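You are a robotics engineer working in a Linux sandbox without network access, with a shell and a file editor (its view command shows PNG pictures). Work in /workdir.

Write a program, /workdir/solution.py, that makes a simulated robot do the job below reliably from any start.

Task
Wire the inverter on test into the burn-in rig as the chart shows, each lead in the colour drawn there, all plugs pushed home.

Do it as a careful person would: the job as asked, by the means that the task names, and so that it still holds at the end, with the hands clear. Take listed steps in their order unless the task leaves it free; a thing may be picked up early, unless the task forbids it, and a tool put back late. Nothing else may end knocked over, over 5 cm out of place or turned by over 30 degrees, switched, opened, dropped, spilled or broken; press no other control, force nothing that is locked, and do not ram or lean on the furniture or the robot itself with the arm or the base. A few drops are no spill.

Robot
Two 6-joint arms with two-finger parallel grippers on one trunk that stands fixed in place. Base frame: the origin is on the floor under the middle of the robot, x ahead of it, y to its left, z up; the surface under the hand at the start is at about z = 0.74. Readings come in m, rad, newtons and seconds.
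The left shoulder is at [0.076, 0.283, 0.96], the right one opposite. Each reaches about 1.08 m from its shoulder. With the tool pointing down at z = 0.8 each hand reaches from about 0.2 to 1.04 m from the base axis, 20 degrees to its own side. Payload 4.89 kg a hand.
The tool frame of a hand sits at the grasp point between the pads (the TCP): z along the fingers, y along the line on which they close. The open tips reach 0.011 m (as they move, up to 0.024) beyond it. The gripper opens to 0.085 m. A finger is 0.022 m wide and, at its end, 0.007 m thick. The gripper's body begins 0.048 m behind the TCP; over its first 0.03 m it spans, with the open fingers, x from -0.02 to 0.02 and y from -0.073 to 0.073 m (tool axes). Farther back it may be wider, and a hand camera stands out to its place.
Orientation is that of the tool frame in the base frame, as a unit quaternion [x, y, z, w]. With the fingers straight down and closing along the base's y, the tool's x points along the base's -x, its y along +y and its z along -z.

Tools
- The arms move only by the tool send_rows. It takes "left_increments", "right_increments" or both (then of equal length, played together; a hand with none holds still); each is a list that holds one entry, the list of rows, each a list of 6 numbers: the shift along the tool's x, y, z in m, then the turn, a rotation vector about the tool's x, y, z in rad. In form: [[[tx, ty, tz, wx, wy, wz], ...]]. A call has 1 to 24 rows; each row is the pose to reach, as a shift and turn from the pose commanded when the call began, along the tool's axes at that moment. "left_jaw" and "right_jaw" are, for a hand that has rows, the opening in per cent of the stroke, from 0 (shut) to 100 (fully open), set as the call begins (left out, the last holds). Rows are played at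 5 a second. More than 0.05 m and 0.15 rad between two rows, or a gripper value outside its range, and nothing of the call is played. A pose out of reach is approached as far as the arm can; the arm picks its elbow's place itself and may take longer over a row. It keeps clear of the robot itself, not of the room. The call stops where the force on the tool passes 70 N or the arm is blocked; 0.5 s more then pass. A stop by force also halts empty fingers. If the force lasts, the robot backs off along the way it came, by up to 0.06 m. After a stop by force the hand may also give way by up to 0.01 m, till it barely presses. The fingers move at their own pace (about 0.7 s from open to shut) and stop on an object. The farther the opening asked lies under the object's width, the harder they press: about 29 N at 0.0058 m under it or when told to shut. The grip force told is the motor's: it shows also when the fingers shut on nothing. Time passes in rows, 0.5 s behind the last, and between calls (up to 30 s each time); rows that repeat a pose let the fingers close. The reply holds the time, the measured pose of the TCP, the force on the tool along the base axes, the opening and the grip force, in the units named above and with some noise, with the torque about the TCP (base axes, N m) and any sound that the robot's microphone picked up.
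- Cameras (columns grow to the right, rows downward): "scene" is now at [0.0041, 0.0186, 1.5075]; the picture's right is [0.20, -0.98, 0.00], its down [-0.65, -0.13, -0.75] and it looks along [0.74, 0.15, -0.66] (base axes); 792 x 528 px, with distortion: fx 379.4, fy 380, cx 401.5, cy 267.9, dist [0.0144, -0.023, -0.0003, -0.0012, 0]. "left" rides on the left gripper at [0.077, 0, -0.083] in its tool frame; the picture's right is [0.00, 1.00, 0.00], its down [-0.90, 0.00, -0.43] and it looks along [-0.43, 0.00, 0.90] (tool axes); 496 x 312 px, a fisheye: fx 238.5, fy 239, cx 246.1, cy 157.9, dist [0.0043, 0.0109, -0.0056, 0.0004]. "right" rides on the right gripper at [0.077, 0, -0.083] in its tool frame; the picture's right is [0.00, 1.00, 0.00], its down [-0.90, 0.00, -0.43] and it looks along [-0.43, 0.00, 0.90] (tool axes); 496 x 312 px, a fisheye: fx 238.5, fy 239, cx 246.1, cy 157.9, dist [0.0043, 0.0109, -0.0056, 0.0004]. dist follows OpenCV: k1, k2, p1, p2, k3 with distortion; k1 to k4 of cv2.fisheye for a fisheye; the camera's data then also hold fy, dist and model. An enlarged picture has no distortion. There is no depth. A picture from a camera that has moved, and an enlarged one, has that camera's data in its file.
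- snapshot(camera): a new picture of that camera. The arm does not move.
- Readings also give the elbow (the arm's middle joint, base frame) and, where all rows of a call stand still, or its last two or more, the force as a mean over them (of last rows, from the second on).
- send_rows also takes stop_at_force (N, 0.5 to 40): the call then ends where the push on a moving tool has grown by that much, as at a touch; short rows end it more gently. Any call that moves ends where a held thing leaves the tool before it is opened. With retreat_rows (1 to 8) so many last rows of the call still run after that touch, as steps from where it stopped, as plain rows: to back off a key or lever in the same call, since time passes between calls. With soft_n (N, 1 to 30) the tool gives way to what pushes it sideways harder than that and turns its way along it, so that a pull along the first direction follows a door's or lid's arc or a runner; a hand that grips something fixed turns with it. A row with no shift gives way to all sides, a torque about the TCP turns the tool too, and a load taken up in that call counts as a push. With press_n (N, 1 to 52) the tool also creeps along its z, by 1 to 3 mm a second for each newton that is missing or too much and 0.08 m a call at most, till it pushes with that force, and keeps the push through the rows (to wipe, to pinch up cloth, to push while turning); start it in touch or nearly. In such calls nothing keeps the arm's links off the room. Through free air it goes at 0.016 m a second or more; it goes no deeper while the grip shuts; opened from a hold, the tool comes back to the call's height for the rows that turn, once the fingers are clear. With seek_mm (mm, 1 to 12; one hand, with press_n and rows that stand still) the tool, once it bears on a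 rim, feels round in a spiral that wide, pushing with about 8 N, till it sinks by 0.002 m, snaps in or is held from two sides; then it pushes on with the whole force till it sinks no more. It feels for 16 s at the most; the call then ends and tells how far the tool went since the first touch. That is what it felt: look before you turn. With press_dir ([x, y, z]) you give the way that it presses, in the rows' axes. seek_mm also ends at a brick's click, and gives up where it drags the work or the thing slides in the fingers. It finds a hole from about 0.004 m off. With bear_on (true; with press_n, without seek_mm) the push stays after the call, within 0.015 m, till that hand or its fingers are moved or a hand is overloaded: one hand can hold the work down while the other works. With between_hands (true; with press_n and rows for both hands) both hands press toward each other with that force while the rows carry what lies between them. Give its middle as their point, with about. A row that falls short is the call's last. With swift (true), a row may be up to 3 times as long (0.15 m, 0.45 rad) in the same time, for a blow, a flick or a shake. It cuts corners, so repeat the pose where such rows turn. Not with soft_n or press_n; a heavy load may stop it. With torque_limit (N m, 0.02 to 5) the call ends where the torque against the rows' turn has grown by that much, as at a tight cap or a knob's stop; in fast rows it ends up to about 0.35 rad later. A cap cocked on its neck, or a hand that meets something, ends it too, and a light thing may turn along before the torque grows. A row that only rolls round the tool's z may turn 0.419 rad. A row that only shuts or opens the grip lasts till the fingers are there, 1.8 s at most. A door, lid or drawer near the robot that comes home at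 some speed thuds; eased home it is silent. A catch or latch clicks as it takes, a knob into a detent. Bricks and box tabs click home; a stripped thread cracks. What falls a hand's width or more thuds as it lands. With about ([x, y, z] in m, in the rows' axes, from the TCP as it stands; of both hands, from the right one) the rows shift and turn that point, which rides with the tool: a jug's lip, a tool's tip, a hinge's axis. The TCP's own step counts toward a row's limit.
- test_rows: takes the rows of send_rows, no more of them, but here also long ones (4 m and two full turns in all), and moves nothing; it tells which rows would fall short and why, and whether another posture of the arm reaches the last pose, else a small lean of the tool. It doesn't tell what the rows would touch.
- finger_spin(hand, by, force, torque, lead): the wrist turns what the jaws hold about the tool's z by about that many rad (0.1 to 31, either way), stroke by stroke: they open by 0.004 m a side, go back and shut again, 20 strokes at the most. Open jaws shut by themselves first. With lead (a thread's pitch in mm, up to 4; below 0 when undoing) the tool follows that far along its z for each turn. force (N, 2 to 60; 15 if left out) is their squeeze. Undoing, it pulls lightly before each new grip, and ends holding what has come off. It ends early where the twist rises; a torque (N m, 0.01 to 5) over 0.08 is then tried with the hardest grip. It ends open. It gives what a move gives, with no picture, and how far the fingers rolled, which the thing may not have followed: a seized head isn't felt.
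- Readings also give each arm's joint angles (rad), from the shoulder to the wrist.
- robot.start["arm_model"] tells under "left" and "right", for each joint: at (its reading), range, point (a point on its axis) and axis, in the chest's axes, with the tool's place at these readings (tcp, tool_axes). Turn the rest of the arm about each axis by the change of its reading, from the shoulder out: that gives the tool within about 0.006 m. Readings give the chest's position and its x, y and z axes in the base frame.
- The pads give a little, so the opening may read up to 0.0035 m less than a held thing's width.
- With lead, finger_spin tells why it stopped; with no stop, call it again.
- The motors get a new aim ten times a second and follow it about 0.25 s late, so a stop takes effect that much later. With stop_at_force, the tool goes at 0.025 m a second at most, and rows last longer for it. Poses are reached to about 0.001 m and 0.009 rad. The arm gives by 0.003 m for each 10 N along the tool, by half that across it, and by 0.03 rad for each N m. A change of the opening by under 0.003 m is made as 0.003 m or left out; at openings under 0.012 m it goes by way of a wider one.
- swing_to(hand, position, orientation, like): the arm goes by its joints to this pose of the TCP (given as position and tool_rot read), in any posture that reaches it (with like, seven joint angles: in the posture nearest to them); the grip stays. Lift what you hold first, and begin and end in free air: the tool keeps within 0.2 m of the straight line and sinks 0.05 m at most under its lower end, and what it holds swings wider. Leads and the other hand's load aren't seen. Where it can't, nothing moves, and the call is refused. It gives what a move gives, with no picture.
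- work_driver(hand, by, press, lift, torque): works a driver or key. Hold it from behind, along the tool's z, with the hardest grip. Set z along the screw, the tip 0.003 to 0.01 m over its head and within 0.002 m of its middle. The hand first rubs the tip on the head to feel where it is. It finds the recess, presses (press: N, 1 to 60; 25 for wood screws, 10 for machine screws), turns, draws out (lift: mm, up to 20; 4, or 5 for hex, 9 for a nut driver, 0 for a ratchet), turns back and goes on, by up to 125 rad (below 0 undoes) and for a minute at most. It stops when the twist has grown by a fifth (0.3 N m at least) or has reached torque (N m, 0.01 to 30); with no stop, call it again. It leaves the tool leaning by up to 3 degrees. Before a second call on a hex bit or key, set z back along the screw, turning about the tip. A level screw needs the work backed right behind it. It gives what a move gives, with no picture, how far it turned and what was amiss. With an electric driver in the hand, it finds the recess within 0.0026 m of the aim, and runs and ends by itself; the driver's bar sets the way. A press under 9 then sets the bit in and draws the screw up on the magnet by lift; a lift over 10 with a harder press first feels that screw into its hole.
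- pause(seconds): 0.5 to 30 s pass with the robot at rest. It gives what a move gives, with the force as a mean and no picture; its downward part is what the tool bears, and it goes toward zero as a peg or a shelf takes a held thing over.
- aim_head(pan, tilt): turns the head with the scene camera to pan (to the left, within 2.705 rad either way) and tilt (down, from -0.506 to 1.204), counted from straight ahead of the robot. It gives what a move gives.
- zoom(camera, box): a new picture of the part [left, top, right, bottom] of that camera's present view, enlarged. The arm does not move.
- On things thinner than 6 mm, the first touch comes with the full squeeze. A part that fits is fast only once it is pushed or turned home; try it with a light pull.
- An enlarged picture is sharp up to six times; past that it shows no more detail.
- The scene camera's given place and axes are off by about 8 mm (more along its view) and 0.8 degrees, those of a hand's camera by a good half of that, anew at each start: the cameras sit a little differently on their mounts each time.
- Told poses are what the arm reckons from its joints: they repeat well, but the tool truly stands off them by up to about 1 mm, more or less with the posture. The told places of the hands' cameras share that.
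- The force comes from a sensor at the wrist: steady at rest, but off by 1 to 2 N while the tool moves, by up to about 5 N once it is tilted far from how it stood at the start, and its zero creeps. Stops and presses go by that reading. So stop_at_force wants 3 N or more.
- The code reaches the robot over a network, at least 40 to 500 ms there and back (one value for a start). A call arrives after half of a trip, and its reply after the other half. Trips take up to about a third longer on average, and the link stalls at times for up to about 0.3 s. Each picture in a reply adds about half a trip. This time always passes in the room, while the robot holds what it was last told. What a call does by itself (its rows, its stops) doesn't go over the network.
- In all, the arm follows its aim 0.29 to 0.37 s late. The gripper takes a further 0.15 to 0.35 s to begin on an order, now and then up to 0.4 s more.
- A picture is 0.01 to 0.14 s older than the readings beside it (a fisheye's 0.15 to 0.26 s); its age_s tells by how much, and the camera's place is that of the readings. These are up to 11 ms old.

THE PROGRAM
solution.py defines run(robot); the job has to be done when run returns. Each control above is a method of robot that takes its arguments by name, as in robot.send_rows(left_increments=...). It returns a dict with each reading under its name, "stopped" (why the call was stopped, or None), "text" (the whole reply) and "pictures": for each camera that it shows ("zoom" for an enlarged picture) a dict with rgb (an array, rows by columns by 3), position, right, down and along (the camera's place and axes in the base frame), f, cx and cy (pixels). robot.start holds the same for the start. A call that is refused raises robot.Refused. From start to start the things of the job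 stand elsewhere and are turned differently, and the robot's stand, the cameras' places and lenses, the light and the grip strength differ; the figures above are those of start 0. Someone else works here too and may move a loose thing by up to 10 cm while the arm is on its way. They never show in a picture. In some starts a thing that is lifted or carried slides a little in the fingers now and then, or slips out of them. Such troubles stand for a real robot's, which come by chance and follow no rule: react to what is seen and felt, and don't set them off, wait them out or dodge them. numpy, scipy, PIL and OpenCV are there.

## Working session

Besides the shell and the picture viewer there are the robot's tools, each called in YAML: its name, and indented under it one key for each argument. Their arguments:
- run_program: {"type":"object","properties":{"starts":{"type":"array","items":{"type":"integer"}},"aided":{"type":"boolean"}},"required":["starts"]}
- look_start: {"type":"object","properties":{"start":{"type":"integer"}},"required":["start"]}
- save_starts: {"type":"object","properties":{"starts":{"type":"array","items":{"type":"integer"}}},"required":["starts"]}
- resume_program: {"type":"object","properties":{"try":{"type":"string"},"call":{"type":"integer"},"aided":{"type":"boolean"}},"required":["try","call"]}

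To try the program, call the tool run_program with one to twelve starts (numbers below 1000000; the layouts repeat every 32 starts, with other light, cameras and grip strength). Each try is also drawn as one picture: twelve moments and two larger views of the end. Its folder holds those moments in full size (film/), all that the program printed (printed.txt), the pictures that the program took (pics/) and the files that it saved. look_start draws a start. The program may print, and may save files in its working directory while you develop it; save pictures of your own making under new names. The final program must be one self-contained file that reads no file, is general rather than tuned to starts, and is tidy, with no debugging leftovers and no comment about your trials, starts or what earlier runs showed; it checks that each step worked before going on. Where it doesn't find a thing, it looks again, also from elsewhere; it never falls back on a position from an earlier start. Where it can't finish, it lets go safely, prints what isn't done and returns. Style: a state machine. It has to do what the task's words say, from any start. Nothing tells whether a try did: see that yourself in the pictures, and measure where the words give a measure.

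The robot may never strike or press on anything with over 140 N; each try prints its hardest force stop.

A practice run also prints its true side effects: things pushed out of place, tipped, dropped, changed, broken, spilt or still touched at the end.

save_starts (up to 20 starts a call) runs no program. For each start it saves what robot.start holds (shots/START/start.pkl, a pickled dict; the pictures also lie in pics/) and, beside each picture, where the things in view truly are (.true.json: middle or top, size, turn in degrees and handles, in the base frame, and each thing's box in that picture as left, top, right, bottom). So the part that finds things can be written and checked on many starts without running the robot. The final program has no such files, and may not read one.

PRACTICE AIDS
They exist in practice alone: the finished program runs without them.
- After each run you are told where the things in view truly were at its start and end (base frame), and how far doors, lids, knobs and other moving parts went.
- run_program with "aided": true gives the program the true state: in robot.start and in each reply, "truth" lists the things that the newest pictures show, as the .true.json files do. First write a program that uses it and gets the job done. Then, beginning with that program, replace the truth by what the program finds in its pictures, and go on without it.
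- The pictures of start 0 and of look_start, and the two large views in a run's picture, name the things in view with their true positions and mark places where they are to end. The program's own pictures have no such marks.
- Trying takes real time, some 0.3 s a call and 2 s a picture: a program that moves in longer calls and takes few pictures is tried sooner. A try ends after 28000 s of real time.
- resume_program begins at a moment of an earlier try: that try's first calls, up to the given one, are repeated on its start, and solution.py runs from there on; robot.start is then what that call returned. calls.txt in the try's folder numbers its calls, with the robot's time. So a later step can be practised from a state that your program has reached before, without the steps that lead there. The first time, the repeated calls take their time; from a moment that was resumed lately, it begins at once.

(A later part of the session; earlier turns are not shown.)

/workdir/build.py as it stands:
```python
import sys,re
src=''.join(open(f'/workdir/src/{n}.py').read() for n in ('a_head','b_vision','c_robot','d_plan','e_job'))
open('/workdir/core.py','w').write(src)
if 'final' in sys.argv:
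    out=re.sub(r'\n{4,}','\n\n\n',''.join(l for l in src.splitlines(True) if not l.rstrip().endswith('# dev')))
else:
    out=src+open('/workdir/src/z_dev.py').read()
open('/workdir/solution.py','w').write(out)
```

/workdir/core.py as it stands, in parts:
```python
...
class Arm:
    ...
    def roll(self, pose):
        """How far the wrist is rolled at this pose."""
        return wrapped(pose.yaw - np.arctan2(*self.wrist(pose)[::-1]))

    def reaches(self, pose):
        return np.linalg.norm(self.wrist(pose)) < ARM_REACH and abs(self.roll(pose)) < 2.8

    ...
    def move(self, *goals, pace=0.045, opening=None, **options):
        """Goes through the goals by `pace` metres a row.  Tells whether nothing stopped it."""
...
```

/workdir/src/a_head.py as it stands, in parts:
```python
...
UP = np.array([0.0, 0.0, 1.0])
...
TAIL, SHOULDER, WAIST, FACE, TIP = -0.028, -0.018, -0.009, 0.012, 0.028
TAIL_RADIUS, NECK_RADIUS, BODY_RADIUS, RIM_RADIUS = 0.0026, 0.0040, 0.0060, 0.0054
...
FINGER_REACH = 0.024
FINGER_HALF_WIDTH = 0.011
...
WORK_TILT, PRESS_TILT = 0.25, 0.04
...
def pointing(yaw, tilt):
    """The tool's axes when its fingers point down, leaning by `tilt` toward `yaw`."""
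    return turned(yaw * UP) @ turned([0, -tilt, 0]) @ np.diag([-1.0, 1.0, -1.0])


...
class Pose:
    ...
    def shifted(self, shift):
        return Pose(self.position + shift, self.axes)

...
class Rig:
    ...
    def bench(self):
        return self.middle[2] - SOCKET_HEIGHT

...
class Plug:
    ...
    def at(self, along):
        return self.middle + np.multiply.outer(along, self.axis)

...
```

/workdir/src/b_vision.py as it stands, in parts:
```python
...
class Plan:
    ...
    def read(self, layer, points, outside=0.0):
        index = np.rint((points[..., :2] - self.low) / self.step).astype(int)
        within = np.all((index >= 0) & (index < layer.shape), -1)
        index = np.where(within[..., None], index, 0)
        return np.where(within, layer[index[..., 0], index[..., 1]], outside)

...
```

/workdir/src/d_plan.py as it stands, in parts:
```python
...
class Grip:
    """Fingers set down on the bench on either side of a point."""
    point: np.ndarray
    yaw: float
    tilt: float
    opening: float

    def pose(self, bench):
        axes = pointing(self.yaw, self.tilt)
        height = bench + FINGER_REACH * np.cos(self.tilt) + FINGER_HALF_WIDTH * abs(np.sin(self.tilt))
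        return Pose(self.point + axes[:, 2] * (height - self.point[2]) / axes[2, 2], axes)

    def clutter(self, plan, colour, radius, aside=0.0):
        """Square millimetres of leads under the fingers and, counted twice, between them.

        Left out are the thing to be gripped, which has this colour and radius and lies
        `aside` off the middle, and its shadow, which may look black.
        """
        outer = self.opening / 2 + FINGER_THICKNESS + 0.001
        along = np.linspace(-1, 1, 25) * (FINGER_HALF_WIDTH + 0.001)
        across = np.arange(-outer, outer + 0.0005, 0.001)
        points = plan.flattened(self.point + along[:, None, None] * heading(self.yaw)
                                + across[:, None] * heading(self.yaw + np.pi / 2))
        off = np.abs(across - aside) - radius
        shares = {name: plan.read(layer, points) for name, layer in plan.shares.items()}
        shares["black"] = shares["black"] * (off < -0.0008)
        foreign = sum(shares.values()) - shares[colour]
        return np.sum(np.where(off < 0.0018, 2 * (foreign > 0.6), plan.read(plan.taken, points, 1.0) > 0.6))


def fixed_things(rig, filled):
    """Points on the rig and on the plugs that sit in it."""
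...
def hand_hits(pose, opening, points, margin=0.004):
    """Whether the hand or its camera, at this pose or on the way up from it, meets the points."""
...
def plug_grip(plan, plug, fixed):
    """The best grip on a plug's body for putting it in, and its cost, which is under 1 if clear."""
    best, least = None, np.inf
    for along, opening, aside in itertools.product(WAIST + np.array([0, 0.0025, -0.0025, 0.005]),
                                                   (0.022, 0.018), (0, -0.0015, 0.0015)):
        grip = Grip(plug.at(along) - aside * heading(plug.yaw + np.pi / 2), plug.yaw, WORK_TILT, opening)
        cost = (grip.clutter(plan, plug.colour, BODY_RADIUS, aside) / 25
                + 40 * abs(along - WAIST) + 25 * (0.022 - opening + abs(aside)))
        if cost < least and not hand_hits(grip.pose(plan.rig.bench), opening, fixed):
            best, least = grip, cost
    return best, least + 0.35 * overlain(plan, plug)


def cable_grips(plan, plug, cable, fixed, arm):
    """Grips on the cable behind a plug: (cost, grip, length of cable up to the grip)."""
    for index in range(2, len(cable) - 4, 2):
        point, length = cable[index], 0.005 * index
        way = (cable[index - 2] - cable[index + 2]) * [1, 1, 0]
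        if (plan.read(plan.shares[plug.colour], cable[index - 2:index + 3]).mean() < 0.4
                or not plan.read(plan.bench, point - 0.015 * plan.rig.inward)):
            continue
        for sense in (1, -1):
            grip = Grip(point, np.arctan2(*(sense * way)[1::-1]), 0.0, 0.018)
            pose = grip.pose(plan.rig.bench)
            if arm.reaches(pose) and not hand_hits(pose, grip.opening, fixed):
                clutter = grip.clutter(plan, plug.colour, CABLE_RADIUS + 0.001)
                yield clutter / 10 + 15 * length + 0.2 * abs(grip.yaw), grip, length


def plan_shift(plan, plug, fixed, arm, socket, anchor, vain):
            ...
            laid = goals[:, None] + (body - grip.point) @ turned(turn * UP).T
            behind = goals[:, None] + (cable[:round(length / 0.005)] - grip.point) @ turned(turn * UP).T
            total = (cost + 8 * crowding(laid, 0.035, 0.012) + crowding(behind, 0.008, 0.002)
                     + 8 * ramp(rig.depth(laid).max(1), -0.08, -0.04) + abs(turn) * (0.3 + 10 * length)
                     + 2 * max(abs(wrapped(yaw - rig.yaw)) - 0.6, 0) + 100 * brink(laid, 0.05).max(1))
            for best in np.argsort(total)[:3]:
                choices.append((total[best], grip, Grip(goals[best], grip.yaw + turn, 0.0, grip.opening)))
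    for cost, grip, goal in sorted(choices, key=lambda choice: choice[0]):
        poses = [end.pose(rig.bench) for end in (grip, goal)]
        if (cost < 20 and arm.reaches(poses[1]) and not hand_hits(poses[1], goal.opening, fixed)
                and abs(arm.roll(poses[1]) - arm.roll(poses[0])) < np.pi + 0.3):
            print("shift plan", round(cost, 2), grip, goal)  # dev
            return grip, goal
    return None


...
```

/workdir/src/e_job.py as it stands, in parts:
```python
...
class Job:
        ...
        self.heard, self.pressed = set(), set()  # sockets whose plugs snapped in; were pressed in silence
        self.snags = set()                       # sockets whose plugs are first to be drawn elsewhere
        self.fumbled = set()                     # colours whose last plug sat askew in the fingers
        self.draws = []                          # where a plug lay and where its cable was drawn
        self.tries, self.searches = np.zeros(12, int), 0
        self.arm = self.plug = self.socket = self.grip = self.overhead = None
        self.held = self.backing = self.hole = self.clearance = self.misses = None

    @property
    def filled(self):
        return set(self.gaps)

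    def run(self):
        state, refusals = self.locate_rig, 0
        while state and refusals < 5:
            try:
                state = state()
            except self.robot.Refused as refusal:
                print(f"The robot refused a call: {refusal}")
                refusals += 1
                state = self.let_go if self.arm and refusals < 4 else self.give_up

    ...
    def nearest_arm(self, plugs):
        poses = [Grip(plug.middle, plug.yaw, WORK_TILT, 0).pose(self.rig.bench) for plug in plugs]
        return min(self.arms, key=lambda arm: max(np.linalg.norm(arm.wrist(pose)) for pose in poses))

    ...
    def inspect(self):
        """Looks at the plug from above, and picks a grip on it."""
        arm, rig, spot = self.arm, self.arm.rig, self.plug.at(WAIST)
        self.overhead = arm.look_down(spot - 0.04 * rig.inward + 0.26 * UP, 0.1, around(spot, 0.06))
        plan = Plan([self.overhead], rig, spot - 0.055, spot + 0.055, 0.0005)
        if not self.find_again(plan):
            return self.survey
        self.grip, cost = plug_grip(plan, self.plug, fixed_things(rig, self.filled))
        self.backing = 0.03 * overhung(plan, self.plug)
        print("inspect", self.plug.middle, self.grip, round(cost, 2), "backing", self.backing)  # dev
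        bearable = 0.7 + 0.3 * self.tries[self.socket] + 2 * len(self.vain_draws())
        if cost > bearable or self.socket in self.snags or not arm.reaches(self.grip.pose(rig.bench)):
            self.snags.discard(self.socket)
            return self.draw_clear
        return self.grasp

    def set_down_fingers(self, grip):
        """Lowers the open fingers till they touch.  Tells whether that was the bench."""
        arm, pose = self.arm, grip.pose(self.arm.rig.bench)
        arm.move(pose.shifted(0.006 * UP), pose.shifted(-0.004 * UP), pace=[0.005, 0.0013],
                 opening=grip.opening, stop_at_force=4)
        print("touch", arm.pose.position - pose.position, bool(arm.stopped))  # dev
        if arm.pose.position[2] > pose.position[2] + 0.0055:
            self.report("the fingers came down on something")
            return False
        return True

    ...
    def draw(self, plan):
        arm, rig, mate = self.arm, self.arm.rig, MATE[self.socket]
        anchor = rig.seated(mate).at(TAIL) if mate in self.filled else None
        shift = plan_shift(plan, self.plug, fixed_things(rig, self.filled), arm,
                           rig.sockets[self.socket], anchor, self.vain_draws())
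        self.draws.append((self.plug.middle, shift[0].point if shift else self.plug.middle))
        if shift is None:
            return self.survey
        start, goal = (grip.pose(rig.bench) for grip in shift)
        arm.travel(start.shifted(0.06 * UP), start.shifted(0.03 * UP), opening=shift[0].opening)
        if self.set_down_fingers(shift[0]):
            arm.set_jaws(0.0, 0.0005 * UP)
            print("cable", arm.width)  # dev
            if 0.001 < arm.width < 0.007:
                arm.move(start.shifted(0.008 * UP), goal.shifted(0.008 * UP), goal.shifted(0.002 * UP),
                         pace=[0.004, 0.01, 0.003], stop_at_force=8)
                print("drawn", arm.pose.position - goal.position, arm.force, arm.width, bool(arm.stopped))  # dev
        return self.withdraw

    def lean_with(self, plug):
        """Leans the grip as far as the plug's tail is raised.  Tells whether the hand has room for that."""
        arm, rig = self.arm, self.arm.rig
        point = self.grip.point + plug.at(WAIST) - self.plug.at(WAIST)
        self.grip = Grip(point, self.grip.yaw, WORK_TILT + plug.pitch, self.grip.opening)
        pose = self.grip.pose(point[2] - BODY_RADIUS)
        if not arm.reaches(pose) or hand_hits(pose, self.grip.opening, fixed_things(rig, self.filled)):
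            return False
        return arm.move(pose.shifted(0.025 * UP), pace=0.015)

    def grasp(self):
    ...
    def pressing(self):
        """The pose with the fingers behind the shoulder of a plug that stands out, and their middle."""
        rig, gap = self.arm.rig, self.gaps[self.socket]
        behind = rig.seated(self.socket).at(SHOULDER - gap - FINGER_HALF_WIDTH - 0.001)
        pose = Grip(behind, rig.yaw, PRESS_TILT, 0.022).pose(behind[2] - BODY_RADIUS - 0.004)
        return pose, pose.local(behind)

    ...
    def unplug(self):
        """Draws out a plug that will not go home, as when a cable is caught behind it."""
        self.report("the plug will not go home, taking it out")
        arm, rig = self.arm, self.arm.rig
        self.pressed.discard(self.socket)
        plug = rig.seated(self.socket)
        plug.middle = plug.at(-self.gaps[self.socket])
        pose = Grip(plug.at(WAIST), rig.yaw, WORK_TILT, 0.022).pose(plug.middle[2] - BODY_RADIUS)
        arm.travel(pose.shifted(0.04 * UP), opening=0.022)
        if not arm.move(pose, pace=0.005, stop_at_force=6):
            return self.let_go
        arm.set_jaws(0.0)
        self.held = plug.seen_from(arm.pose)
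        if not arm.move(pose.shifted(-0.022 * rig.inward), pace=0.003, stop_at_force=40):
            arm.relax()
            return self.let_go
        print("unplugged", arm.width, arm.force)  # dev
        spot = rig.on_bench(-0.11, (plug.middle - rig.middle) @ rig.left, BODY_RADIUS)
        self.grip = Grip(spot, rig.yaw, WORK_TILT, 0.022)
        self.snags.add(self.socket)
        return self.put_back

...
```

```bash
cd /workdir && python - <<'E'
import re
p='src/d_plan.py'; s=open(p).read()
s=s.replace('''    """Fingers set down on the bench on either side of a point."""''','''    """Fingers on either side of a point, their tips as low as a plug with its axis there."""''')
s=s.replace('''    def pose(self, bench):
        axes = pointing(self.yaw, self.tilt)
        height = bench + FINGER_REACH * np.cos(self.tilt) + FINGER_HALF_WIDTH * abs(np.sin(self.tilt))
        return Pose(self.point + axes[:, 2] * (height - self.point[2]) / axes[2, 2], axes)
''','''    @property
    def pose(self):
        axes = pointing(self.yaw, self.tilt)
        rise = FINGER_REACH * np.cos(self.tilt) + FINGER_HALF_WIDTH * abs(np.sin(self.tilt)) - BODY_RADIUS
        return Pose(self.point + axes[:, 2] * rise / axes[2, 2], axes)
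''')
s=s.replace("grip.pose(plan.rig.bench)","grip.pose")
s=s.replace('''            pose = grip.pose
            if arm.reaches(pose) and not hand_hits(pose, grip.opening, fixed):''','''            if arm.reaches(grip.pose) and not hand_hits(grip.pose, grip.opening, fixed):''')
s=s.replace('''        poses = [end.pose(rig.bench) for end in (grip, goal)]
        if (cost < 20 and arm.reaches(poses[1]) and not hand_hits(poses[1], goal.opening, fixed)
                and abs(arm.roll(poses[1]) - arm.roll(poses[0])) < np.pi + 0.3):''','''        if (cost < 20 and arm.reaches(goal.pose) and not hand_hits(goal.pose, goal.opening, fixed)
                and abs(arm.roll(goal.pose) - arm.roll(grip.pose)) < np.pi + 0.3):''')
open(p,'w').write(s)
p='src/e_job.py'; s=open(p).read()
s=s.replace("WORK_TILT, 0).pose(self.rig.bench) for","WORK_TILT, 0).pose for")
s=s.replace("not arm.reaches(self.grip.pose(rig.bench))","not arm.reaches(self.grip.pose)")
s=s.replace("arm, pose = self.arm, grip.pose(self.arm.rig.bench)","arm, pose = self.arm, grip.pose")
s=s.replace('''        """Lowers the open fingers till they touch.  Tells whether that was the bench."""''','''        """Lowers the open fingers till they touch.  Tells whether they got low enough for the grip."""''')
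s=s.replace("start, goal = (grip.pose(rig.bench) for grip in shift)","start, goal = (grip.pose for grip in shift)")
s=s.replace('''        arm, rig = self.arm, self.arm.rig
        point = self.grip.point + plug.at(WAIST) - self.plug.at(WAIST)
        self.grip = Grip(point, self.grip.yaw, WORK_TILT + plug.pitch, self.grip.opening)
        pose = self.grip.pose(point[2] - BODY_RADIUS)
        if not arm.reaches(pose) or hand_hits(pose, self.grip.opening, fixed_things(rig, self.filled)):
            return False
        return arm.move(pose.shifted(0.025 * UP), pace=0.015)
''','''        arm, point = self.arm, self.grip.point + plug.at(WAIST) - self.plug.at(WAIST)
        self.grip = grip = Grip(point, self.grip.yaw, WORK_TILT + plug.pitch, self.grip.opening)
        if hand_hits(grip.pose, grip.opening, fixed_things(arm.rig, self.filled)):
            return False
        return arm.reaches(grip.pose) and arm.move(grip.pose.shifted(0.025 * UP), pace=0.015)
''')
s=s.replace('''        arm, rig = self.arm, self.arm.rig
        hover = self.grip.pose(rig.bench).shifted(0.03 * UP)
''','''        arm, hover = self.arm, self.grip.pose.shifted(0.03 * UP)
''')
s=s.replace("pose = Grip(behind, rig.yaw, PRESS_TILT, 0.022).pose(behind[2] - BODY_RADIUS - 0.004)","pose = Grip(behind - 0.004 * UP, rig.yaw, PRESS_TILT, 0.022).pose")
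s=s.replace("pose = Grip(plug.at(WAIST), rig.yaw, WORK_TILT, 0.022).pose(plug.middle[2] - BODY_RADIUS)","pose = Grip(plug.at(WAIST), rig.yaw, WORK_TILT, 0.022).pose")
s=s.replace('''        arm, rig = self.arm, self.arm.rig
        pose = self.grip.pose(rig.bench)
''','''        arm, rig, pose = self.arm, self.arm.rig, self.grip.pose
''')
open(p,'w').write(s)
E
grep -n "\.pose(" src/*.py; python build.py; python -c "import core"; ls runs/030_start88; grep -n "" runs/030_start88/calls.txt | sed -n 385,440p | cut -c1-170; cat runs/030_start88/printed.txt
```

```text
cal.npz
calls.txt
film
film.png
pics
printed.txt
solution.py
385:385 1019.5 s zoom
386:386 1019.7 s zoom
387:387 1019.8 s zoom
388:388 1026.7 s send_rows
389:389 1027.7 s pause
390:390 1027.8 s zoom
391:391 1032.0 s send_rows
392:392 1033.0 s pause
393:393 1033.1 s zoom
394:394 1036.3 s send_rows
395:395 1039.2 s send_rows
396:396 1041.5 s send_rows
397:397 1042.9 s send_rows
398:398 1050.5 s send_rows
399:399 1052.2 s send_rows
400:400 1053.2 s pause
401:401 1053.3 s zoom
402:402 1055.0 s send_rows
403:403 1056.1 s send_rows
404:404 1057.2 s send_rows
405:405 1060.6 s send_rows
406:406 1072.3 s send_rows
407:407 1073.7 s send_rows
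408:408 1075.0 s send_rows
409:409 1076.4 s send_rows
410:410 1077.9 s send_rows
411:411 1079.1 s send_rows
412:412 1080.8 s send_rows
413:413 1085.0 s send_rows
414:414 1086.9 s send_rows
415:415 1088.2 s send_rows
416:416 1089.6 s send_rows
417:417 1090.9 s send_rows
418:418 1092.3 s send_rows
419:419 1093.6 s send_rows
420:420 1095.0 s send_rows
421:421 1096.3 s send_rows
422:422 1097.7 s send_rows
423:423 1099.2 s send_rows
424:424 1100.3 s send_rows
425:425 1102.7 s send_rows
426:426 1104.3 s send_rows
427:427 1105.6 s send_rows
428:428 1107.3 s send_rows
429:429 1114.1 s send_rows
430:430 1135.8 s send_rows
431:431 1135.8 s zoom
432:432 1136.0 s zoom
433:433 1136.1 s zoom
434:434 1141.9 s send_rows
435:435 1143.0 s pause
436:436 1143.0 s zoom
437:437 1145.3 s send_rows
438:438 1146.4 s pause
439:439 1146.4 s zoom
440:440 1149.5 s send_rows
inverter EARTH: no room to grip the plug, drawing it clear
inverter EARTH: the plug has turned in the fingers
inverter EARTH: the plug has turned in the fingers
inverter EARTH: the plug has turned in the fingers
inverter EARTH: the plug has turned in the fingers
inverter EARTH: the plug has turned in the fingers
inverter N: no room to grip the plug, drawing it clear
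ammeter OUT: no room to grip the plug, drawing it clear
All six leads are in.
```

```bash
cd /workdir && ls runs/030_start88/pics | grep png | tr '\n' ' ' | cut -c1-3500; echo; sed -n 270,392p runs/030_start88/calls.txt | awk '{printf "%s:%s ", $1,$4}'; cat zl.py
```

```text
000_left.png 000_right.png 000_scene.png 005_scene.png 006_zoom.png 010_zoom.png 013_zoom.png 017_zoom.png 020_zoom.png 025_zoom.png 031_zoom.png 034_zoom.png 038_zoom.png 041_zoom.png 046_zoom.png 048_zoom.png 050_zoom.png 051_zoom.png 055_zoom.png 058_zoom.png 066_zoom.png 086_zoom.png 087_zoom.png 088_zoom.png 092_zoom.png 095_zoom.png 103_zoom.png 123_zoom.png 124_zoom.png 125_zoom.png 128_zoom.png 132_zoom.png 139_zoom.png 159_zoom.png 160_zoom.png 161_zoom.png 164_zoom.png 167_zoom.png 174_zoom.png 195_zoom.png 196_zoom.png 197_zoom.png 200_zoom.png 203_zoom.png 210_zoom.png 230_zoom.png 231_zoom.png 232_zoom.png 235_zoom.png 238_zoom.png 245_zoom.png 265_zoom.png 266_zoom.png 267_zoom.png 270_zoom.png 273_zoom.png 279_zoom.png 295_zoom.png 296_zoom.png 297_zoom.png 300_zoom.png 303_zoom.png 313_zoom.png 314_zoom.png 315_zoom.png 318_zoom.png 321_zoom.png 329_zoom.png 337_zoom.png 338_zoom.png 339_zoom.png 342_zoom.png 345_zoom.png 353_zoom.png 361_zoom.png 362_zoom.png 363_zoom.png 366_zoom.png 369_zoom.png 377_zoom.png 385_zoom.png 386_zoom.png 387_zoom.png 390_zoom.png 393_zoom.png 402_zoom.png 410_zoom.png 411_zoom.png 412_zoom.png 415_zoom.png 418_zoom.png 426_zoom.png 435_zoom.png 436_zoom.png 437_zoom.png 440_zoom.png 443_zoom.png 451_zoom.png 483_zoom.png 484_zoom.png 485_zoom.png 488_zoom.png 491_zoom.png 497_zoom.png 514_zoom.png 515_zoom.png 516_zoom.png 519_zoom.png 522_zoom.png 532_zoom.png 533_zoom.png 534_zoom.png 537_zoom.png 540_zoom.png 546_zoom.png 561_zoom.png 562_zoom.png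 563_zoom.png 566_zoom.png 569_zoom.png 575_zoom.png 594_zoom.png 595_zoom.png 596_zoom.png 599_zoom.png 602_zoom.png 612_zoom.png 613_zoom.png 614_zoom.png 617_zoom.png 620_zoom.png 626_zoom.png 643_zoom.png 644_zoom.png 645_zoom.png 

270:send_rows 271:zoom 272:zoom 273:zoom 274:send_rows 275:pause 276:zoom 277:send_rows 278:pause 279:zoom 280:send_rows 281:send_rows 282:send_rows 283:send_rows 284:send_rows 285:pause 286:zoom 287:send_rows 288:send_rows 289:send_rows 290:send_rows 291:send_rows 292:send_rows 293:zoom 294:zoom 295:zoom 296:send_rows 297:pause 298:zoom 299:send_rows 300:pause 301:zoom 302:send_rows 303:send_rows 304:send_rows 305:send_rows 306:send_rows 307:pause 308:zoom 309:send_rows 310:send_rows 311:send_rows 312:send_rows 313:send_rows 314:send_rows 315:zoom 316:zoom 317:zoom 318:send_rows 319:pause 320:zoom 321:send_rows 322:pause 323:zoom 324:send_rows 325:send_rows 326:send_rows 327:send_rows 328:send_rows 329:send_rows 330:pause 331:zoom 332:send_rows 333:send_rows 334:send_rows 335:send_rows 336:send_rows 337:send_rows 338:zoom 339:zoom 340:zoom 341:send_rows 342:pause 343:zoom 344:send_rows 345:pause 346:zoom 347:send_rows 348:send_rows 349:send_rows 350:send_rows 351:send_rows 352:send_rows 353:pause 354:zoom 355:send_rows 356:send_rows 357:send_rows 358:send_rows 359:send_rows 360:send_rows 361:zoom 362:zoom 363:zoom 364:send_rows 365:pause 366:zoom 367:send_rows 368:pause 369:zoom 370:send_rows 371:send_rows 372:send_rows 373:send_rows 374:send_rows 375:send_rows 376:pause 377:zoom 378:send_rows 379:send_rows 380:send_rows 381:send_rows 382:send_rows 383:send_rows 384:send_rows 385:zoom 386:zoom 387:zoom 388:send_rows 389:pause 390:zoom 391:send_rows 392:pause import sys
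from recal import *
run=tuple(map(int,sys.argv[1].split(':'))); sc=float(sys.argv[2]); ims=[]
for k in sys.argv[3:]:
    k,*c=k.split('/'); im=byn(run,int(k))['rgb']
    if c: x0,y0,x1,y1=map(int,c[0].split(',')); im=im[y0:y1,x0:x1]
    im=cv2.resize(im,None,fx=sc,fy=sc,interpolation=cv2.INTER_AREA); cv2.putText(im,k,(3,14),0,0.5,(255,255,0),1); ims.append(im)
show(ims)
```

```bash
cd /workdir && echo /workdir/runs/030_start88 > resume.txt; echo survey > first.txt; : > silent.txt; echo 260 > stop.txt; python build.py
```

```text
(no output)
```

resume_program:
  try: "030_start88"
  call: 270

```text
start 88: the program ran to its end; ended at 1177 s after 195 calls; force stops 0; side effects: none; picture: runs/031_start88/film.png
truly, at the start (base frame, m): red test lead middle [0.645, 0.204, 0.745]; red banana plug middle [0.732, 0.279, 0.746], turned -66.0 degrees; red banana plug middle [0.756, 0.223, 0.746], turned -63.0 degrees; black test lead middle [0.672, 0.145, 0.743]; black banana plug middle [0.784, 0.171, 0.746], turned -89.0 degrees; black banana plug middle [0.78, 0.107, 0.746], turned -94.0 degrees; red test lead middle [0.678, 0.027, 0.743]; red banana plug middle [0.792, 0.044, 0.746], turned -98.0 degrees; red banana plug middle [0.783, -0.019, 0.746], turned -98.0 degrees; brown test lead middle [0.697, -0.234, 0.744]; brown banana plug middle [0.803, -0.185, 0.746], turned -80.0 degrees; brown banana plug middle [0.809, -0.251, 0.746], turned -80.0 degrees; blue test lead middle [0.719, -0.104, 0.743]; blue banana plug middle [0.824, -0.059, 0.746], turned -83.0 degrees; blue banana plug middle [0.832, -0.123, 0.746], turned -83.0 degrees; green test lead middle [0.685, -0.322, 0.744]
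truly, at the end (base frame, m): red test lead middle [0.766, 0.203, 0.761]; red banana plug middle [0.871, 0.274, 0.782], turned -90.0 degrees; red banana plug middle [0.871, 0.133, 0.782], turned -90.0 degrees; black test lead middle [0.775, 0.118, 0.761]; black banana plug middle [0.871, 0.224, 0.782], turned -90.0 degrees; black banana plug middle [0.871, 0.011, 0.782], turned -90.0 degrees; red test lead middle [0.764, 0.024, 0.761]; red banana plug middle [0.871, 0.085, 0.782], turned -90.0 degrees; red banana plug middle [0.871, -0.035, 0.782], turned -90.0 degrees; brown test lead middle [0.774, -0.199, 0.758]; brown banana plug middle [0.871, -0.101, 0.782], turned -90.0 degrees; brown banana plug middle [0.871, -0.271, 0.782], turned -90.0 degrees; blue test lead middle [0.771, -0.22, 0.762]; blue banana plug middle [0.871, -0.147, 0.782], turned -90.0 degrees; blue banana plug middle [0.871, -0.321, 0.782], turned -91.0 degrees; green test lead middle [0.772, -0.273, 0.759]
70 822.2 inverter N: no room to grip the plug, drawing it clear
149 1040.0 ammeter OUT: no room to grip the plug, drawing it clear
193 1176.5 All six leads are in.
gaps [0.5, -0.1, 0.8, 0.9, 0.7, 1.0, 0.7, 1.0, 1.5, 0.8, 0.2, 0.6] real 489
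```

```bash
cd /workdir && ls runs/031_start88; head -70 runs/031_start88/log.txt | cut -c1-220
```

```text
cal.npz
calls.txt
film
film.png
log.txt
pics
printed.txt
solution.py
[survey call 1 zoom 0 t 0 real 2]
filled {0: 0.6, 1: -0.0, 2: 0.9, 4: 0.8, 6: 0.5, 9: 0.7, 11: 0.5}
[choose call 4 zoom 3 t 0 real 7]
== 8 right [ 0.7887 -0.3291  0.7453] -63 [(2.1, 3), (1.9, 5), (2.5, 7), (2.5, 10), (-2.8, 8)]
[inspect call 4 zoom 3 t 0 real 7]
inspect [ 0.7867 -0.3289  0.745 ] Grip(point=([ 0.7817, -0.3214,  0.745 ]), yaw=-0.9844, tilt=0.25, opening=0.022) 0.0 backing 0.03
[grasp call 7 zoom 4 t 662.3 real 10]
lying [(-0.0, -0.1, 0.64), (-0.24, 3.8, 0.69)]
touch [-0.0003 -0.0001 -0.0036] False
[carry call 13 zoom 5 t 674.3 real 16]
[aim call 16 zoom 5 t 687.2 real 36]
held [0.6 0.9 0.2] [ 0.003 -0.014] 0.88 | slid [0.3 0.9 0.3] [ 0.004 -0.017] 0.85
[enter call 18 zoom 6 t 688.2 real 37]
enter 0.0087 [-3.6  0.1 -0.9] False
[push call 22 zoom 6 t 695.2 real 45]
   drive [ 1.5  0.4 -0.4] [-8.6  0.3  0.3] 0.0116 False
   drive [ 4.6  0.2 -0.4] [-8.4 -0.8 -1.4] 0.0116 False
   drive [ 6.5  0.3 -0.1] [-9.9  0.  -1.5] 0.0116 True
   drive [ 6.5  0.1 -0.1] [-15.7  -1.5  -0.9] 0.0116 True
[let_go call 28 zoom 6 t 703.0 real 51]
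[withdraw call 30 zoom 6 t 706.8 real 53]
[survey call 34 zoom 6 t 738.5 real 66]
filled {0: 0.6, 1: 0.0, 2: 0.7, 4: 0.7, 6: 0.6, 8: 1.5, 9: 0.7, 11: 0.6}
[choose call 37 zoom 9 t 738.5 real 70]
== 10 right [ 0.8313 -0.1222  0.7453] 7 [(2.1, 3), (1.9, 5), (1.5, 7), (1.5, 10)]
[inspect call 37 zoom 9 t 738.5 real 70]
inspect [ 0.8317 -0.1211  0.745 ] Grip(point=([ 0.823 , -0.1237,  0.745 ]), yaw=0.1264, tilt=0.25, opening=0.022) 0.04 backing 0.0
[grasp call 40 zoom 10 t 746.0 real 74]
lying [(0.0, 0.5, 0.98), (0.01, 0.5, 0.84)]
touch [-0.0006  0.0002  0.0005] True
[carry call 45 zoom 11 t 754.9 real 87]
[aim call 47 zoom 11 t 768.9 real 117]
held [ 0.   0.8 -0.1] [ 0.005 -0.006] 0.91 | slid [ 0.   0.8 -0.2] [ 0.005 -0.008] 0.91
[enter call 49 zoom 12 t 770.1 real 119]
enter 0.0084 [-4.4 -0.1  0.1] False
[push call 53 zoom 12 t 777.0 real 133]
   drive [1.7 0.2 0.4] [-8.  -2.4  1.1] 0.0119 False
   drive [3.  0.2 0.4] [-13.2  -1.1   2.3] 0.0119 False
   drive [ 6.6  0.1 -0.2] [-11.4  -1.4   1.4] 0.0119 True
   drive [7.7 0.  0.1] [-14.2  -1.    0.9] 0.0119 True
[let_go call 58 zoom 12 t 783.8 real 142]
[withdraw call 60 zoom 12 t 787.1 real 145]
[survey call 64 zoom 12 t 814.7 real 159]
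filled {0: 0.6, 1: -0.0, 2: 1.1, 4: 0.8, 6: 0.8, 8: 1.5, 9: 0.7, 10: 1.0, 11: 0.5}
[choose call 67 zoom 15 t 814.7 real 163]
== 7 right [ 0.8268 -0.0621  0.7453] 44 [(1.8, 3), (1.7, 5), (-2.9, 7)]
[inspect call 67 zoom 15 t 814.7 real 163]
inspect [ 0.827  -0.0611  0.745 ] None inf backing 0.0
[draw_clear call 70 zoom 16 t 822.2 real 167]
inverter N: no room to grip the plug, drawing it clear
shift plan 1.59 Grip(point=([ 0.7925, -0.0946,  0.745 ]), yaw=0.7628, tilt=0.0, opening=0.018) Grip(point=([ 0.7425, -0.1046,  0.745 ]), yaw=0.5008, tilt=0.0, opening=0.018)
touch [0.     0.0001 0.0006] True
cable 0.0027
drawn [ 0.0001 -0.      0.0026] [ 0.5 -0.5  0.4] 0.0027 False
[withdraw call 77 zoom 17 t 837.8 real 188]
[survey call 81 zoom 17 t 874.0 real 210]
filled {0: 0.5, 1: 0.0, 2: 0.7, 4: 0.8, 6: 0.8, 8: 1.5, 9: 0.7, 10: 0.6, 11: 0.5}
[choose call 84 zoom 20 t 874.0 real 214]
== 7 right [ 0.7907 -0.0736  0.7453] 40 [(1.5, 3), (1.3, 5), (-3.3, 7)]
[inspect call 84 zoom 20 t 874.0 real 214]
inspect [ 0.7906 -0.0726  0.745 ] Grip(point=([ 0.7837, -0.0783,  0.745 ]), yaw=0.6997, tilt=0.25, opening=0.022) 0.0 backing 0.0
[grasp call 87 zoom 21 t 881.5 real 218]
lying [(0.01, 0.3, 0.91), (0.03, 0.4, 0.76)]
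touch [0.0001 0.     0.0005] True
[carry call 92 zoom 22 t 891.6 real 225]
[aim call 94 zoom 22 t 900.4 real 240]
held [ 0.1  0.8 -0.1] [ 0.001 -0.006] 0.94 | slid [ 0.1  0.9 -0.1] [ 0.002 -0.008] 0.94
[enter call 96 zoom 23 t 901.4 real 242]
enter 0.0088 [-3.  -0.1  0.5] False
[push call 100 zoom 23 t 908.4 real 254]
```

```bash
cd /workdir && cat ev_end.py; python ev_end.py 031
```

```text
import sys
from recal import *
core.print=lambda *a:None
ims=[]
for d in sorted(glob.glob(f'/workdir/runs/{int(sys.argv[1]):03d}_*')):
    run=(int(sys.argv[1]),int(d.split('start')[-1])); R,sf,rigs,fixes=fullcal(run)
    views=[View(P(f),sf) for f in zooms(run)[-3:]]
    g=[standing_out(views,R,i) for i in range(12)]
    print(run[1],[None if x is None else round(1e3*float(x),1) for x in g])
    ys=np.arange(0.02,-0.37,-0.0005); xs=np.arange(0.06,-0.17,-0.0005)
    pts=R.on_bench(xs[:,None,None],ys[None,:,None],BODY_RADIUS)
    rgb=views[2].sample(pts); rgb=np.where(np.isnan(rgb),views[0].sample(pts),rgb)
    im=cv2.resize(np.clip(np.nan_to_num(rgb)*200,0,255).astype(np.uint8),None,fx=0.68,fy=0.68,interpolation=cv2.INTER_AREA)
    cv2.putText(im,str(run[1]),(3,300),0,0.7,(255,255,0),2); ims.append(im)
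show(ims)Traceback (most recent call last):
  File "/workdir/ev_end.py", line 6, in <module>
    run=(int(sys.argv[1]),int(d.split('start')[-1])); R,sf,rigs,fixes=fullcal(run)
                                                                      ~~~~~~~^^^^^
  File "/workdir/recal.py", line 32, in fullcal
    r,f,_=adjust([s for s in S if s[1]],rig,doubt,[(v,pose.outer(FINGERTIP_MARK),find_fingertips(v,pose))]); rigs.append(r); fixes.append(f)
          ~~~~~~^^^^^^^^^^^^^^^^^^^^^^^^^^^^^^^^^^^^^^^^^^^^^^^^^^^^^^^^^^^^^^^^^^^^^^^^^^^^^^^^^^^^^^^^^^^
  File "/workdir/core.py", line 342, in adjust
    x = least_squares(lambda x: np.concatenate([misfit(x) / 0.4, x]), np.zeros(10)).x
        ~~~~~~~~~~~~~^^^^^^^^^^^^^^^^^^^^^^^^^^^^^^^^^^^^^^^^^^^^^^^^^^^^^^^^^^^^^^
    return func(*args, **kwargs)
    vector_fun = VectorFunction(
        fun_wrapped,
    ...<6 lines>...
        workers=workers
    )
    self._update_fun()
    ~~~~~~~~~~~~~~~~^^
    self.f = self.fun_wrapped(xp_copy(self.x))
             ~~~~~~~~~~~~~~~~^^^^^^^^^^^^^^^^^
    return np.atleast_1d(self.fun(x))
                         ~~~~~~~~^^^
    return self.f(x, *self.args, **self.kwargs)
           ~~~~~~^^^^^^^^^^^^^^^^^^^^^^^^^^^^^^
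  File "/workdir/core.py", line 342, in <lambda>
    x = least_squares(lambda x: np.concatenate([misfit(x) / 0.4, x]), np.zeros(10)).x
                                                ~~~~~~^^^
  File "/workdir/core.py", line 339, in misfit
    errors.append(np.ravel(view.pixels(points) - pixels))
                           ~~~~~~~~~~~~~~~~~~~~^~~~~~~~
TypeError: unsupported operand type(s) for -: 'float' and 'NoneType'
```

```bash
cd /workdir && sed -i 's/R,sf,rigs,fixes=fullcal(run)/R,sf,rigs,fixes=fullcal((int(sys.argv[2]),run[1]) if sys.argv[2:] else run)/; s/fx=0.68,fy=0.68/fx=S,fy=S/; s/^ims=\[\]/ims=[]; S=1.4 if sys.argv[2:] else 0.68/' ev_end.py && python ev_end.py 031 030
```

```text
88 [0.5, -0.1, 0.8, 0.9, 0.7, 1.0, 0.7, 1.0, 1.5, 0.8, 0.2, 0.6]
```

View /workdir/v/a.png

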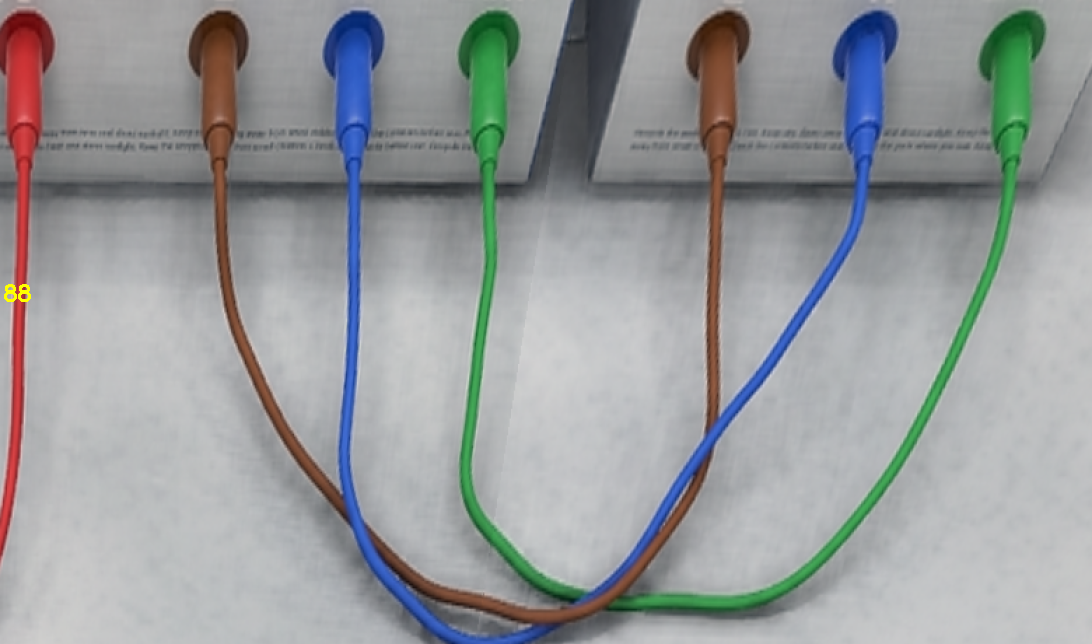

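```bash
cd /workdir && echo 8 > silent.txt; echo 330 > stop.txt; python build.py
```

```text
(no output)
```

resume_program:
  try: "030_start88"
  call: 430

```text
start 88: the program ran to its end; ended at 1764 s after 224 calls; force stops 0; side effects: none; picture: runs/032_start88/film.png
truly, at the start (base frame, m): red test lead middle [0.645, 0.204, 0.745]; red banana plug middle [0.732, 0.279, 0.746], turned -66.0 degrees; red banana plug middle [0.756, 0.223, 0.746], turned -63.0 degrees; black test lead middle [0.672, 0.145, 0.743]; black banana plug middle [0.784, 0.171, 0.746], turned -89.0 degrees; black banana plug middle [0.78, 0.107, 0.746], turned -94.0 degrees; red test lead middle [0.678, 0.027, 0.743]; red banana plug middle [0.792, 0.044, 0.746], turned -98.0 degrees; red banana plug middle [0.783, -0.019, 0.746], turned -98.0 degrees; brown test lead middle [0.697, -0.234, 0.744]; brown banana plug middle [0.803, -0.185, 0.746], turned -80.0 degrees; brown banana plug middle [0.809, -0.251, 0.746], turned -80.0 degrees; blue test lead middle [0.719, -0.104, 0.743]; blue banana plug middle [0.824, -0.059, 0.746], turned -83.0 degrees; blue banana plug middle [0.832, -0.123, 0.746], turned -83.0 degrees; green test lead middle [0.685, -0.322, 0.744]
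truly, at the end (base frame, m): red test lead middle [0.766, 0.203, 0.761]; red banana plug middle [0.871, 0.274, 0.782], turned -90.0 degrees; red banana plug middle [0.871, 0.133, 0.782], turned -90.0 degrees; black test lead middle [0.775, 0.118, 0.761]; black banana plug middle [0.871, 0.224, 0.782], turned -90.0 degrees; black banana plug middle [0.871, 0.011, 0.782], turned -90.0 degrees; red test lead middle [0.764, 0.024, 0.761]; red banana plug middle [0.871, 0.085, 0.782], turned -90.0 degrees; red banana plug middle [0.871, -0.035, 0.782], turned -90.0 degrees; brown test lead middle [0.774, -0.199, 0.758]; brown banana plug middle [0.871, -0.101, 0.782], turned -90.0 degrees; brown banana plug middle [0.871, -0.271, 0.782], turned -90.0 degrees; blue test lead middle [0.771, -0.22, 0.762]; blue banana plug middle [0.871, -0.147, 0.782], turned -90.0 degrees; blue banana plug middle [0.871, -0.321, 0.782], turned -90.0 degrees; green test lead middle [0.789, -0.265, 0.771]
5 1134.2 inverter EARTH: the plug will not go home, taking it out
21 1196.8 inverter EARTH: no room to grip the plug, drawing it clear
96 1407.0 inverter N: no room to grip the plug, drawing it clear
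176 1625.3 ammeter OUT: no room to grip the plug, drawing it clear
222 1763.3 All six leads are in.
gaps [0.5, -0.0, 0.8, 1.1, 0.7, 1.0, 0.7, 0.8, 0.8, 0.8, 0.3, 0.6] real 519
```

```bash
cd /workdir && head -60 runs/032_start88/log.txt | cut -c1-200; python ev_end.py 032 030
```

```text
[survey call 1 zoom 0 t 0 real 1]
filled {0: 0.4, 1: -0.1, 2: 0.8, 4: 0.9, 6: 0.7, 8: 8.0, 9: 0.6, 11: 0.6}
[choose call 5 zoom 3 t 1134.2 real 6]
[unplug call 5 zoom 3 t 1134.2 real 6]
inverter EARTH: the plug will not go home, taking it out
unplugged 0.0116 [-0.2  0.3 -0.7]
[put_back call 9 zoom 3 t 1148.0 real 13]
[withdraw call 11 zoom 3 t 1155.7 real 23]
[survey call 15 zoom 3 t 1189.1 real 40]
filled {0: 0.5, 1: -0.0, 2: 0.7, 4: 0.7, 6: 0.7, 9: 0.6, 11: 0.6}
[choose call 18 zoom 6 t 1189.1 real 45]
== 8 right [ 0.8159 -0.1999  0.7453] 77 [(2.1, 3), (1.9, 5), (1.9, 7), (1.9, 10), (-2.9, 8)]
[inspect call 18 zoom 6 t 1189.1 real 45]
inspect [ 0.8137 -0.1989  0.7451] None inf backing 0.0
[draw_clear call 21 zoom 7 t 1196.8 real 48]
inverter EARTH: no room to grip the plug, drawing it clear
shift plan 2.43 Grip(point=([ 0.7973, -0.2444,  0.745 ]), yaw=1.3569, tilt=0.0, opening=0.018) Grip(point=([ 0.7373, -0.2144,  0.745 ]), yaw=0.6306, tilt=0.0, opening=0.018)
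touch [0.0005 0.0004 0.0006] True
cable 0.0024
drawn [ 0.0001 -0.0003  0.0022] [-0.3 -0.5  0.1] 0.0024 False
[withdraw call 28 zoom 8 t 1214.3 real 66]
[survey call 32 zoom 8 t 1246.4 real 85]
filled {0: 0.5, 1: 0.0, 2: 0.9, 4: 0.7, 6: 0.7, 9: 0.7, 11: 0.6}
[choose call 35 zoom 11 t 1246.4 real 90]
== 8 right [ 0.7936 -0.1874  0.7453] 88 [(2.1, 3), (1.9, 5), (1.9, 7), (1.9, 10), (-2.9, 8)]
[inspect call 35 zoom 11 t 1246.4 real 90]
inspect [ 0.7933 -0.1862  0.7451] Grip(point=([ 0.793 , -0.1952,  0.7451]), yaw=1.5435, tilt=0.25, opening=0.022) 0.0 backing 0.0
[grasp call 38 zoom 12 t 1255.0 real 94]
lying [(0.0, 0.5, 0.84), (0.01, 0.5, 0.69)]
touch [ 0.0004 -0.0002  0.0006] True
[carry call 43 zoom 13 t 1266.2 real 100]
[aim call 46 zoom 13 t 1276.2 real 117]
held [-0.2  1.  -0.1] [ 0.004 -0.003] 0.88 | slid [-0.2  1.  -0.1] [ 0.004 -0.003] 0.91
[enter call 48 zoom 14 t 1277.2 real 118]
enter 0.01 [-2.6 -1.3 -0.1] False
[push call 50 zoom 14 t 1281.9 real 124]
   drive [1.  0.5 0.4] [-5.3  0.  -0.6] 0.0119 False
   drive [2.7 0.2 0.4] [-9.5 -1.4 -0.2] 0.0119 False
   drive [6.6 0.6 0.3] [-7.3  0.1 -1.2] 0.0119 True
   drive [6.7 0.6 0.4] [-12.3  -1.1   0.1] 0.0119 True
[let_go call 55 zoom 14 t 1288.4 real 129]
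[withdraw call 57 zoom 14 t 1292.1 real 131]
[survey call 61 zoom 14 t 1323.8 real 143]
filled {0: 0.2, 1: 0.0, 2: 1.0, 4: 0.8, 6: 0.6, 8: 0.8, 9: 0.6, 11: 0.6}
[choose call 64 zoom 17 t 1323.8 real 147]
== 10 right [ 0.8314 -0.1222  0.7453] 7 [(2.1, 3), (1.9, 5), (1.5, 7), (1.5, 10)]
[inspect call 64 zoom 17 t 1323.8 real 147]
inspect [ 0.8315 -0.1215  0.745 ] Grip(point=([ 0.8228, -0.1242,  0.745 ]), yaw=0.1270, tilt=0.25, opening=0.022) 0.04 backing 0.0
[grasp call 67 zoom 18 t 1331.6 real 151]
lying [(0.0, 0.9, 0.98), (0.0, 1.0, 0.83)]
touch [-0.0006 -0.0004  0.0006] True
[carry call 72 zoom 19 t 1340.0 real 162]
[aim call 74 zoom 19 t 1353.9 real 191]
held [0.4 0.8 0. ] [ 0.002 -0.01 ] 0.91 | slid [0.2 0.9 0. ] [ 0.003 -0.014] 0.91
[enter call 76 zoom 20 t 1355.0 real 193]
enter 0.008 [-4.1 -0.6  0.5] False
[push call 78 zoom 20 t 1359.7 real 200]
   drive [ 2.4 -0.5  0.2] [-8.8 -1.4 -0.6] 0.0119 False
   drive [ 3.6 -0.3  0.2] [-13.3  -0.9  -0.2] 0.0119 False
   drive [ 5.9 -0.4 -0. ] [-14.3  -1.5   0.4] 0.0119 False
88 [0.5, -0.0, 0.8, 1.1, 0.7, 1.0, 0.7, 0.8, 0.8, 0.8, 0.3, 0.6]
```

View /workdir/v/a.png

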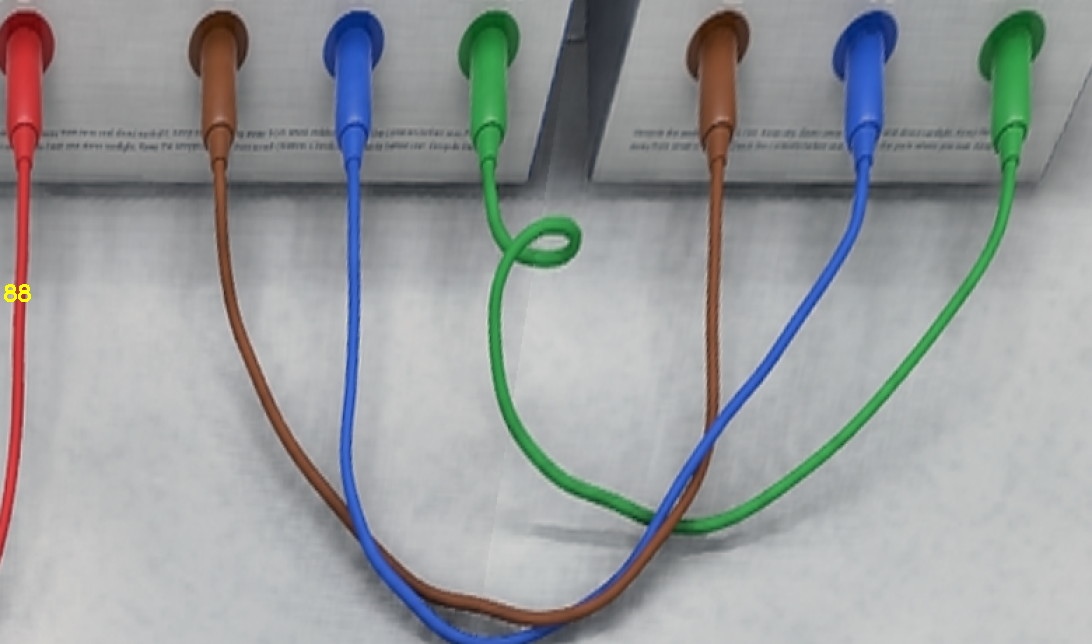

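```bash
cd /workdir && : > silent.txt; echo 5000 > stop.txt; python build.py final && cp solution.py final_d.py && rm -rf src_v33 && cp -r src src_v33 && wc -l solution.py && awk 'length>110{print FILENAME": "FNR}' solution.py; grep -nE "# dev|open\(|np\.load|pickle|truth|start [0-9]" solution.py; python - <<'E'
import ast,re
s=open('/workdir/solution.py').read(); t=ast.parse(s)
names=set(re.findall(r'[A-Za-z_]\w*',s))
from collections import Counter
c=Counter(re.findall(r'[A-Za-z_]\w*',s))
for n in ast.walk(t):
    if isinstance(n,(ast.FunctionDef,ast.ClassDef)) and c[n.name]<2: print('unused',n.name)
    if isinstance(n,ast.FunctionDef):
        st={x.id for x in ast.walk(n) if isinstance(x,ast.Name) and isinstance(x.ctx,ast.Store)}|{a.arg for a in n.args.args}
        ld={x.id for x in ast.walk(n) if isinstance(x,ast.Name) and isinstance(x.ctx,ast.Load)}
        if st-ld-{'_','self'}: print(n.name,'unused locals',st-ld-{'_','self'})
for n in t.body:
    if isinstance(n,ast.Assign):
        for x in ast.walk(n):
            if isinstance(x,ast.Name) and isinstance(x.ctx,ast.Store) and c[x.id]<2: print('unused const',x.id)
# undefined names
import builtins,symtable
g={n for n in dir(builtins)}
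top=symtable.symtable(s,'s','exec'); g|={x.get_name() for x in top.get_symbols() if x.is_assigned() or x.is_imported() or x.is_namespace()}
def walk(tb):
    for x in tb.get_symbols():
        if x.is_global() and x.is_referenced() and x.get_name() not in g: print('undefined',tb.get_name(),x.get_name())
    for ch in tb.get_children(): walk(ch)
walk(top)
E
grep -n "print(" solution.py
```

```text
1536 solution.py
1103:                print(f"The robot refused a call: {refusal}")
1108:        print(f"{NAME[self.socket]}: {what}")
1125:        print("The rig's sockets were not found.")
1132:                print(f"The {arm.name} hand's camera did not find the sockets.")
1526:        print("All six leads are in.")
1530:        print("Not plugged home:", ", ".join(undone))
```

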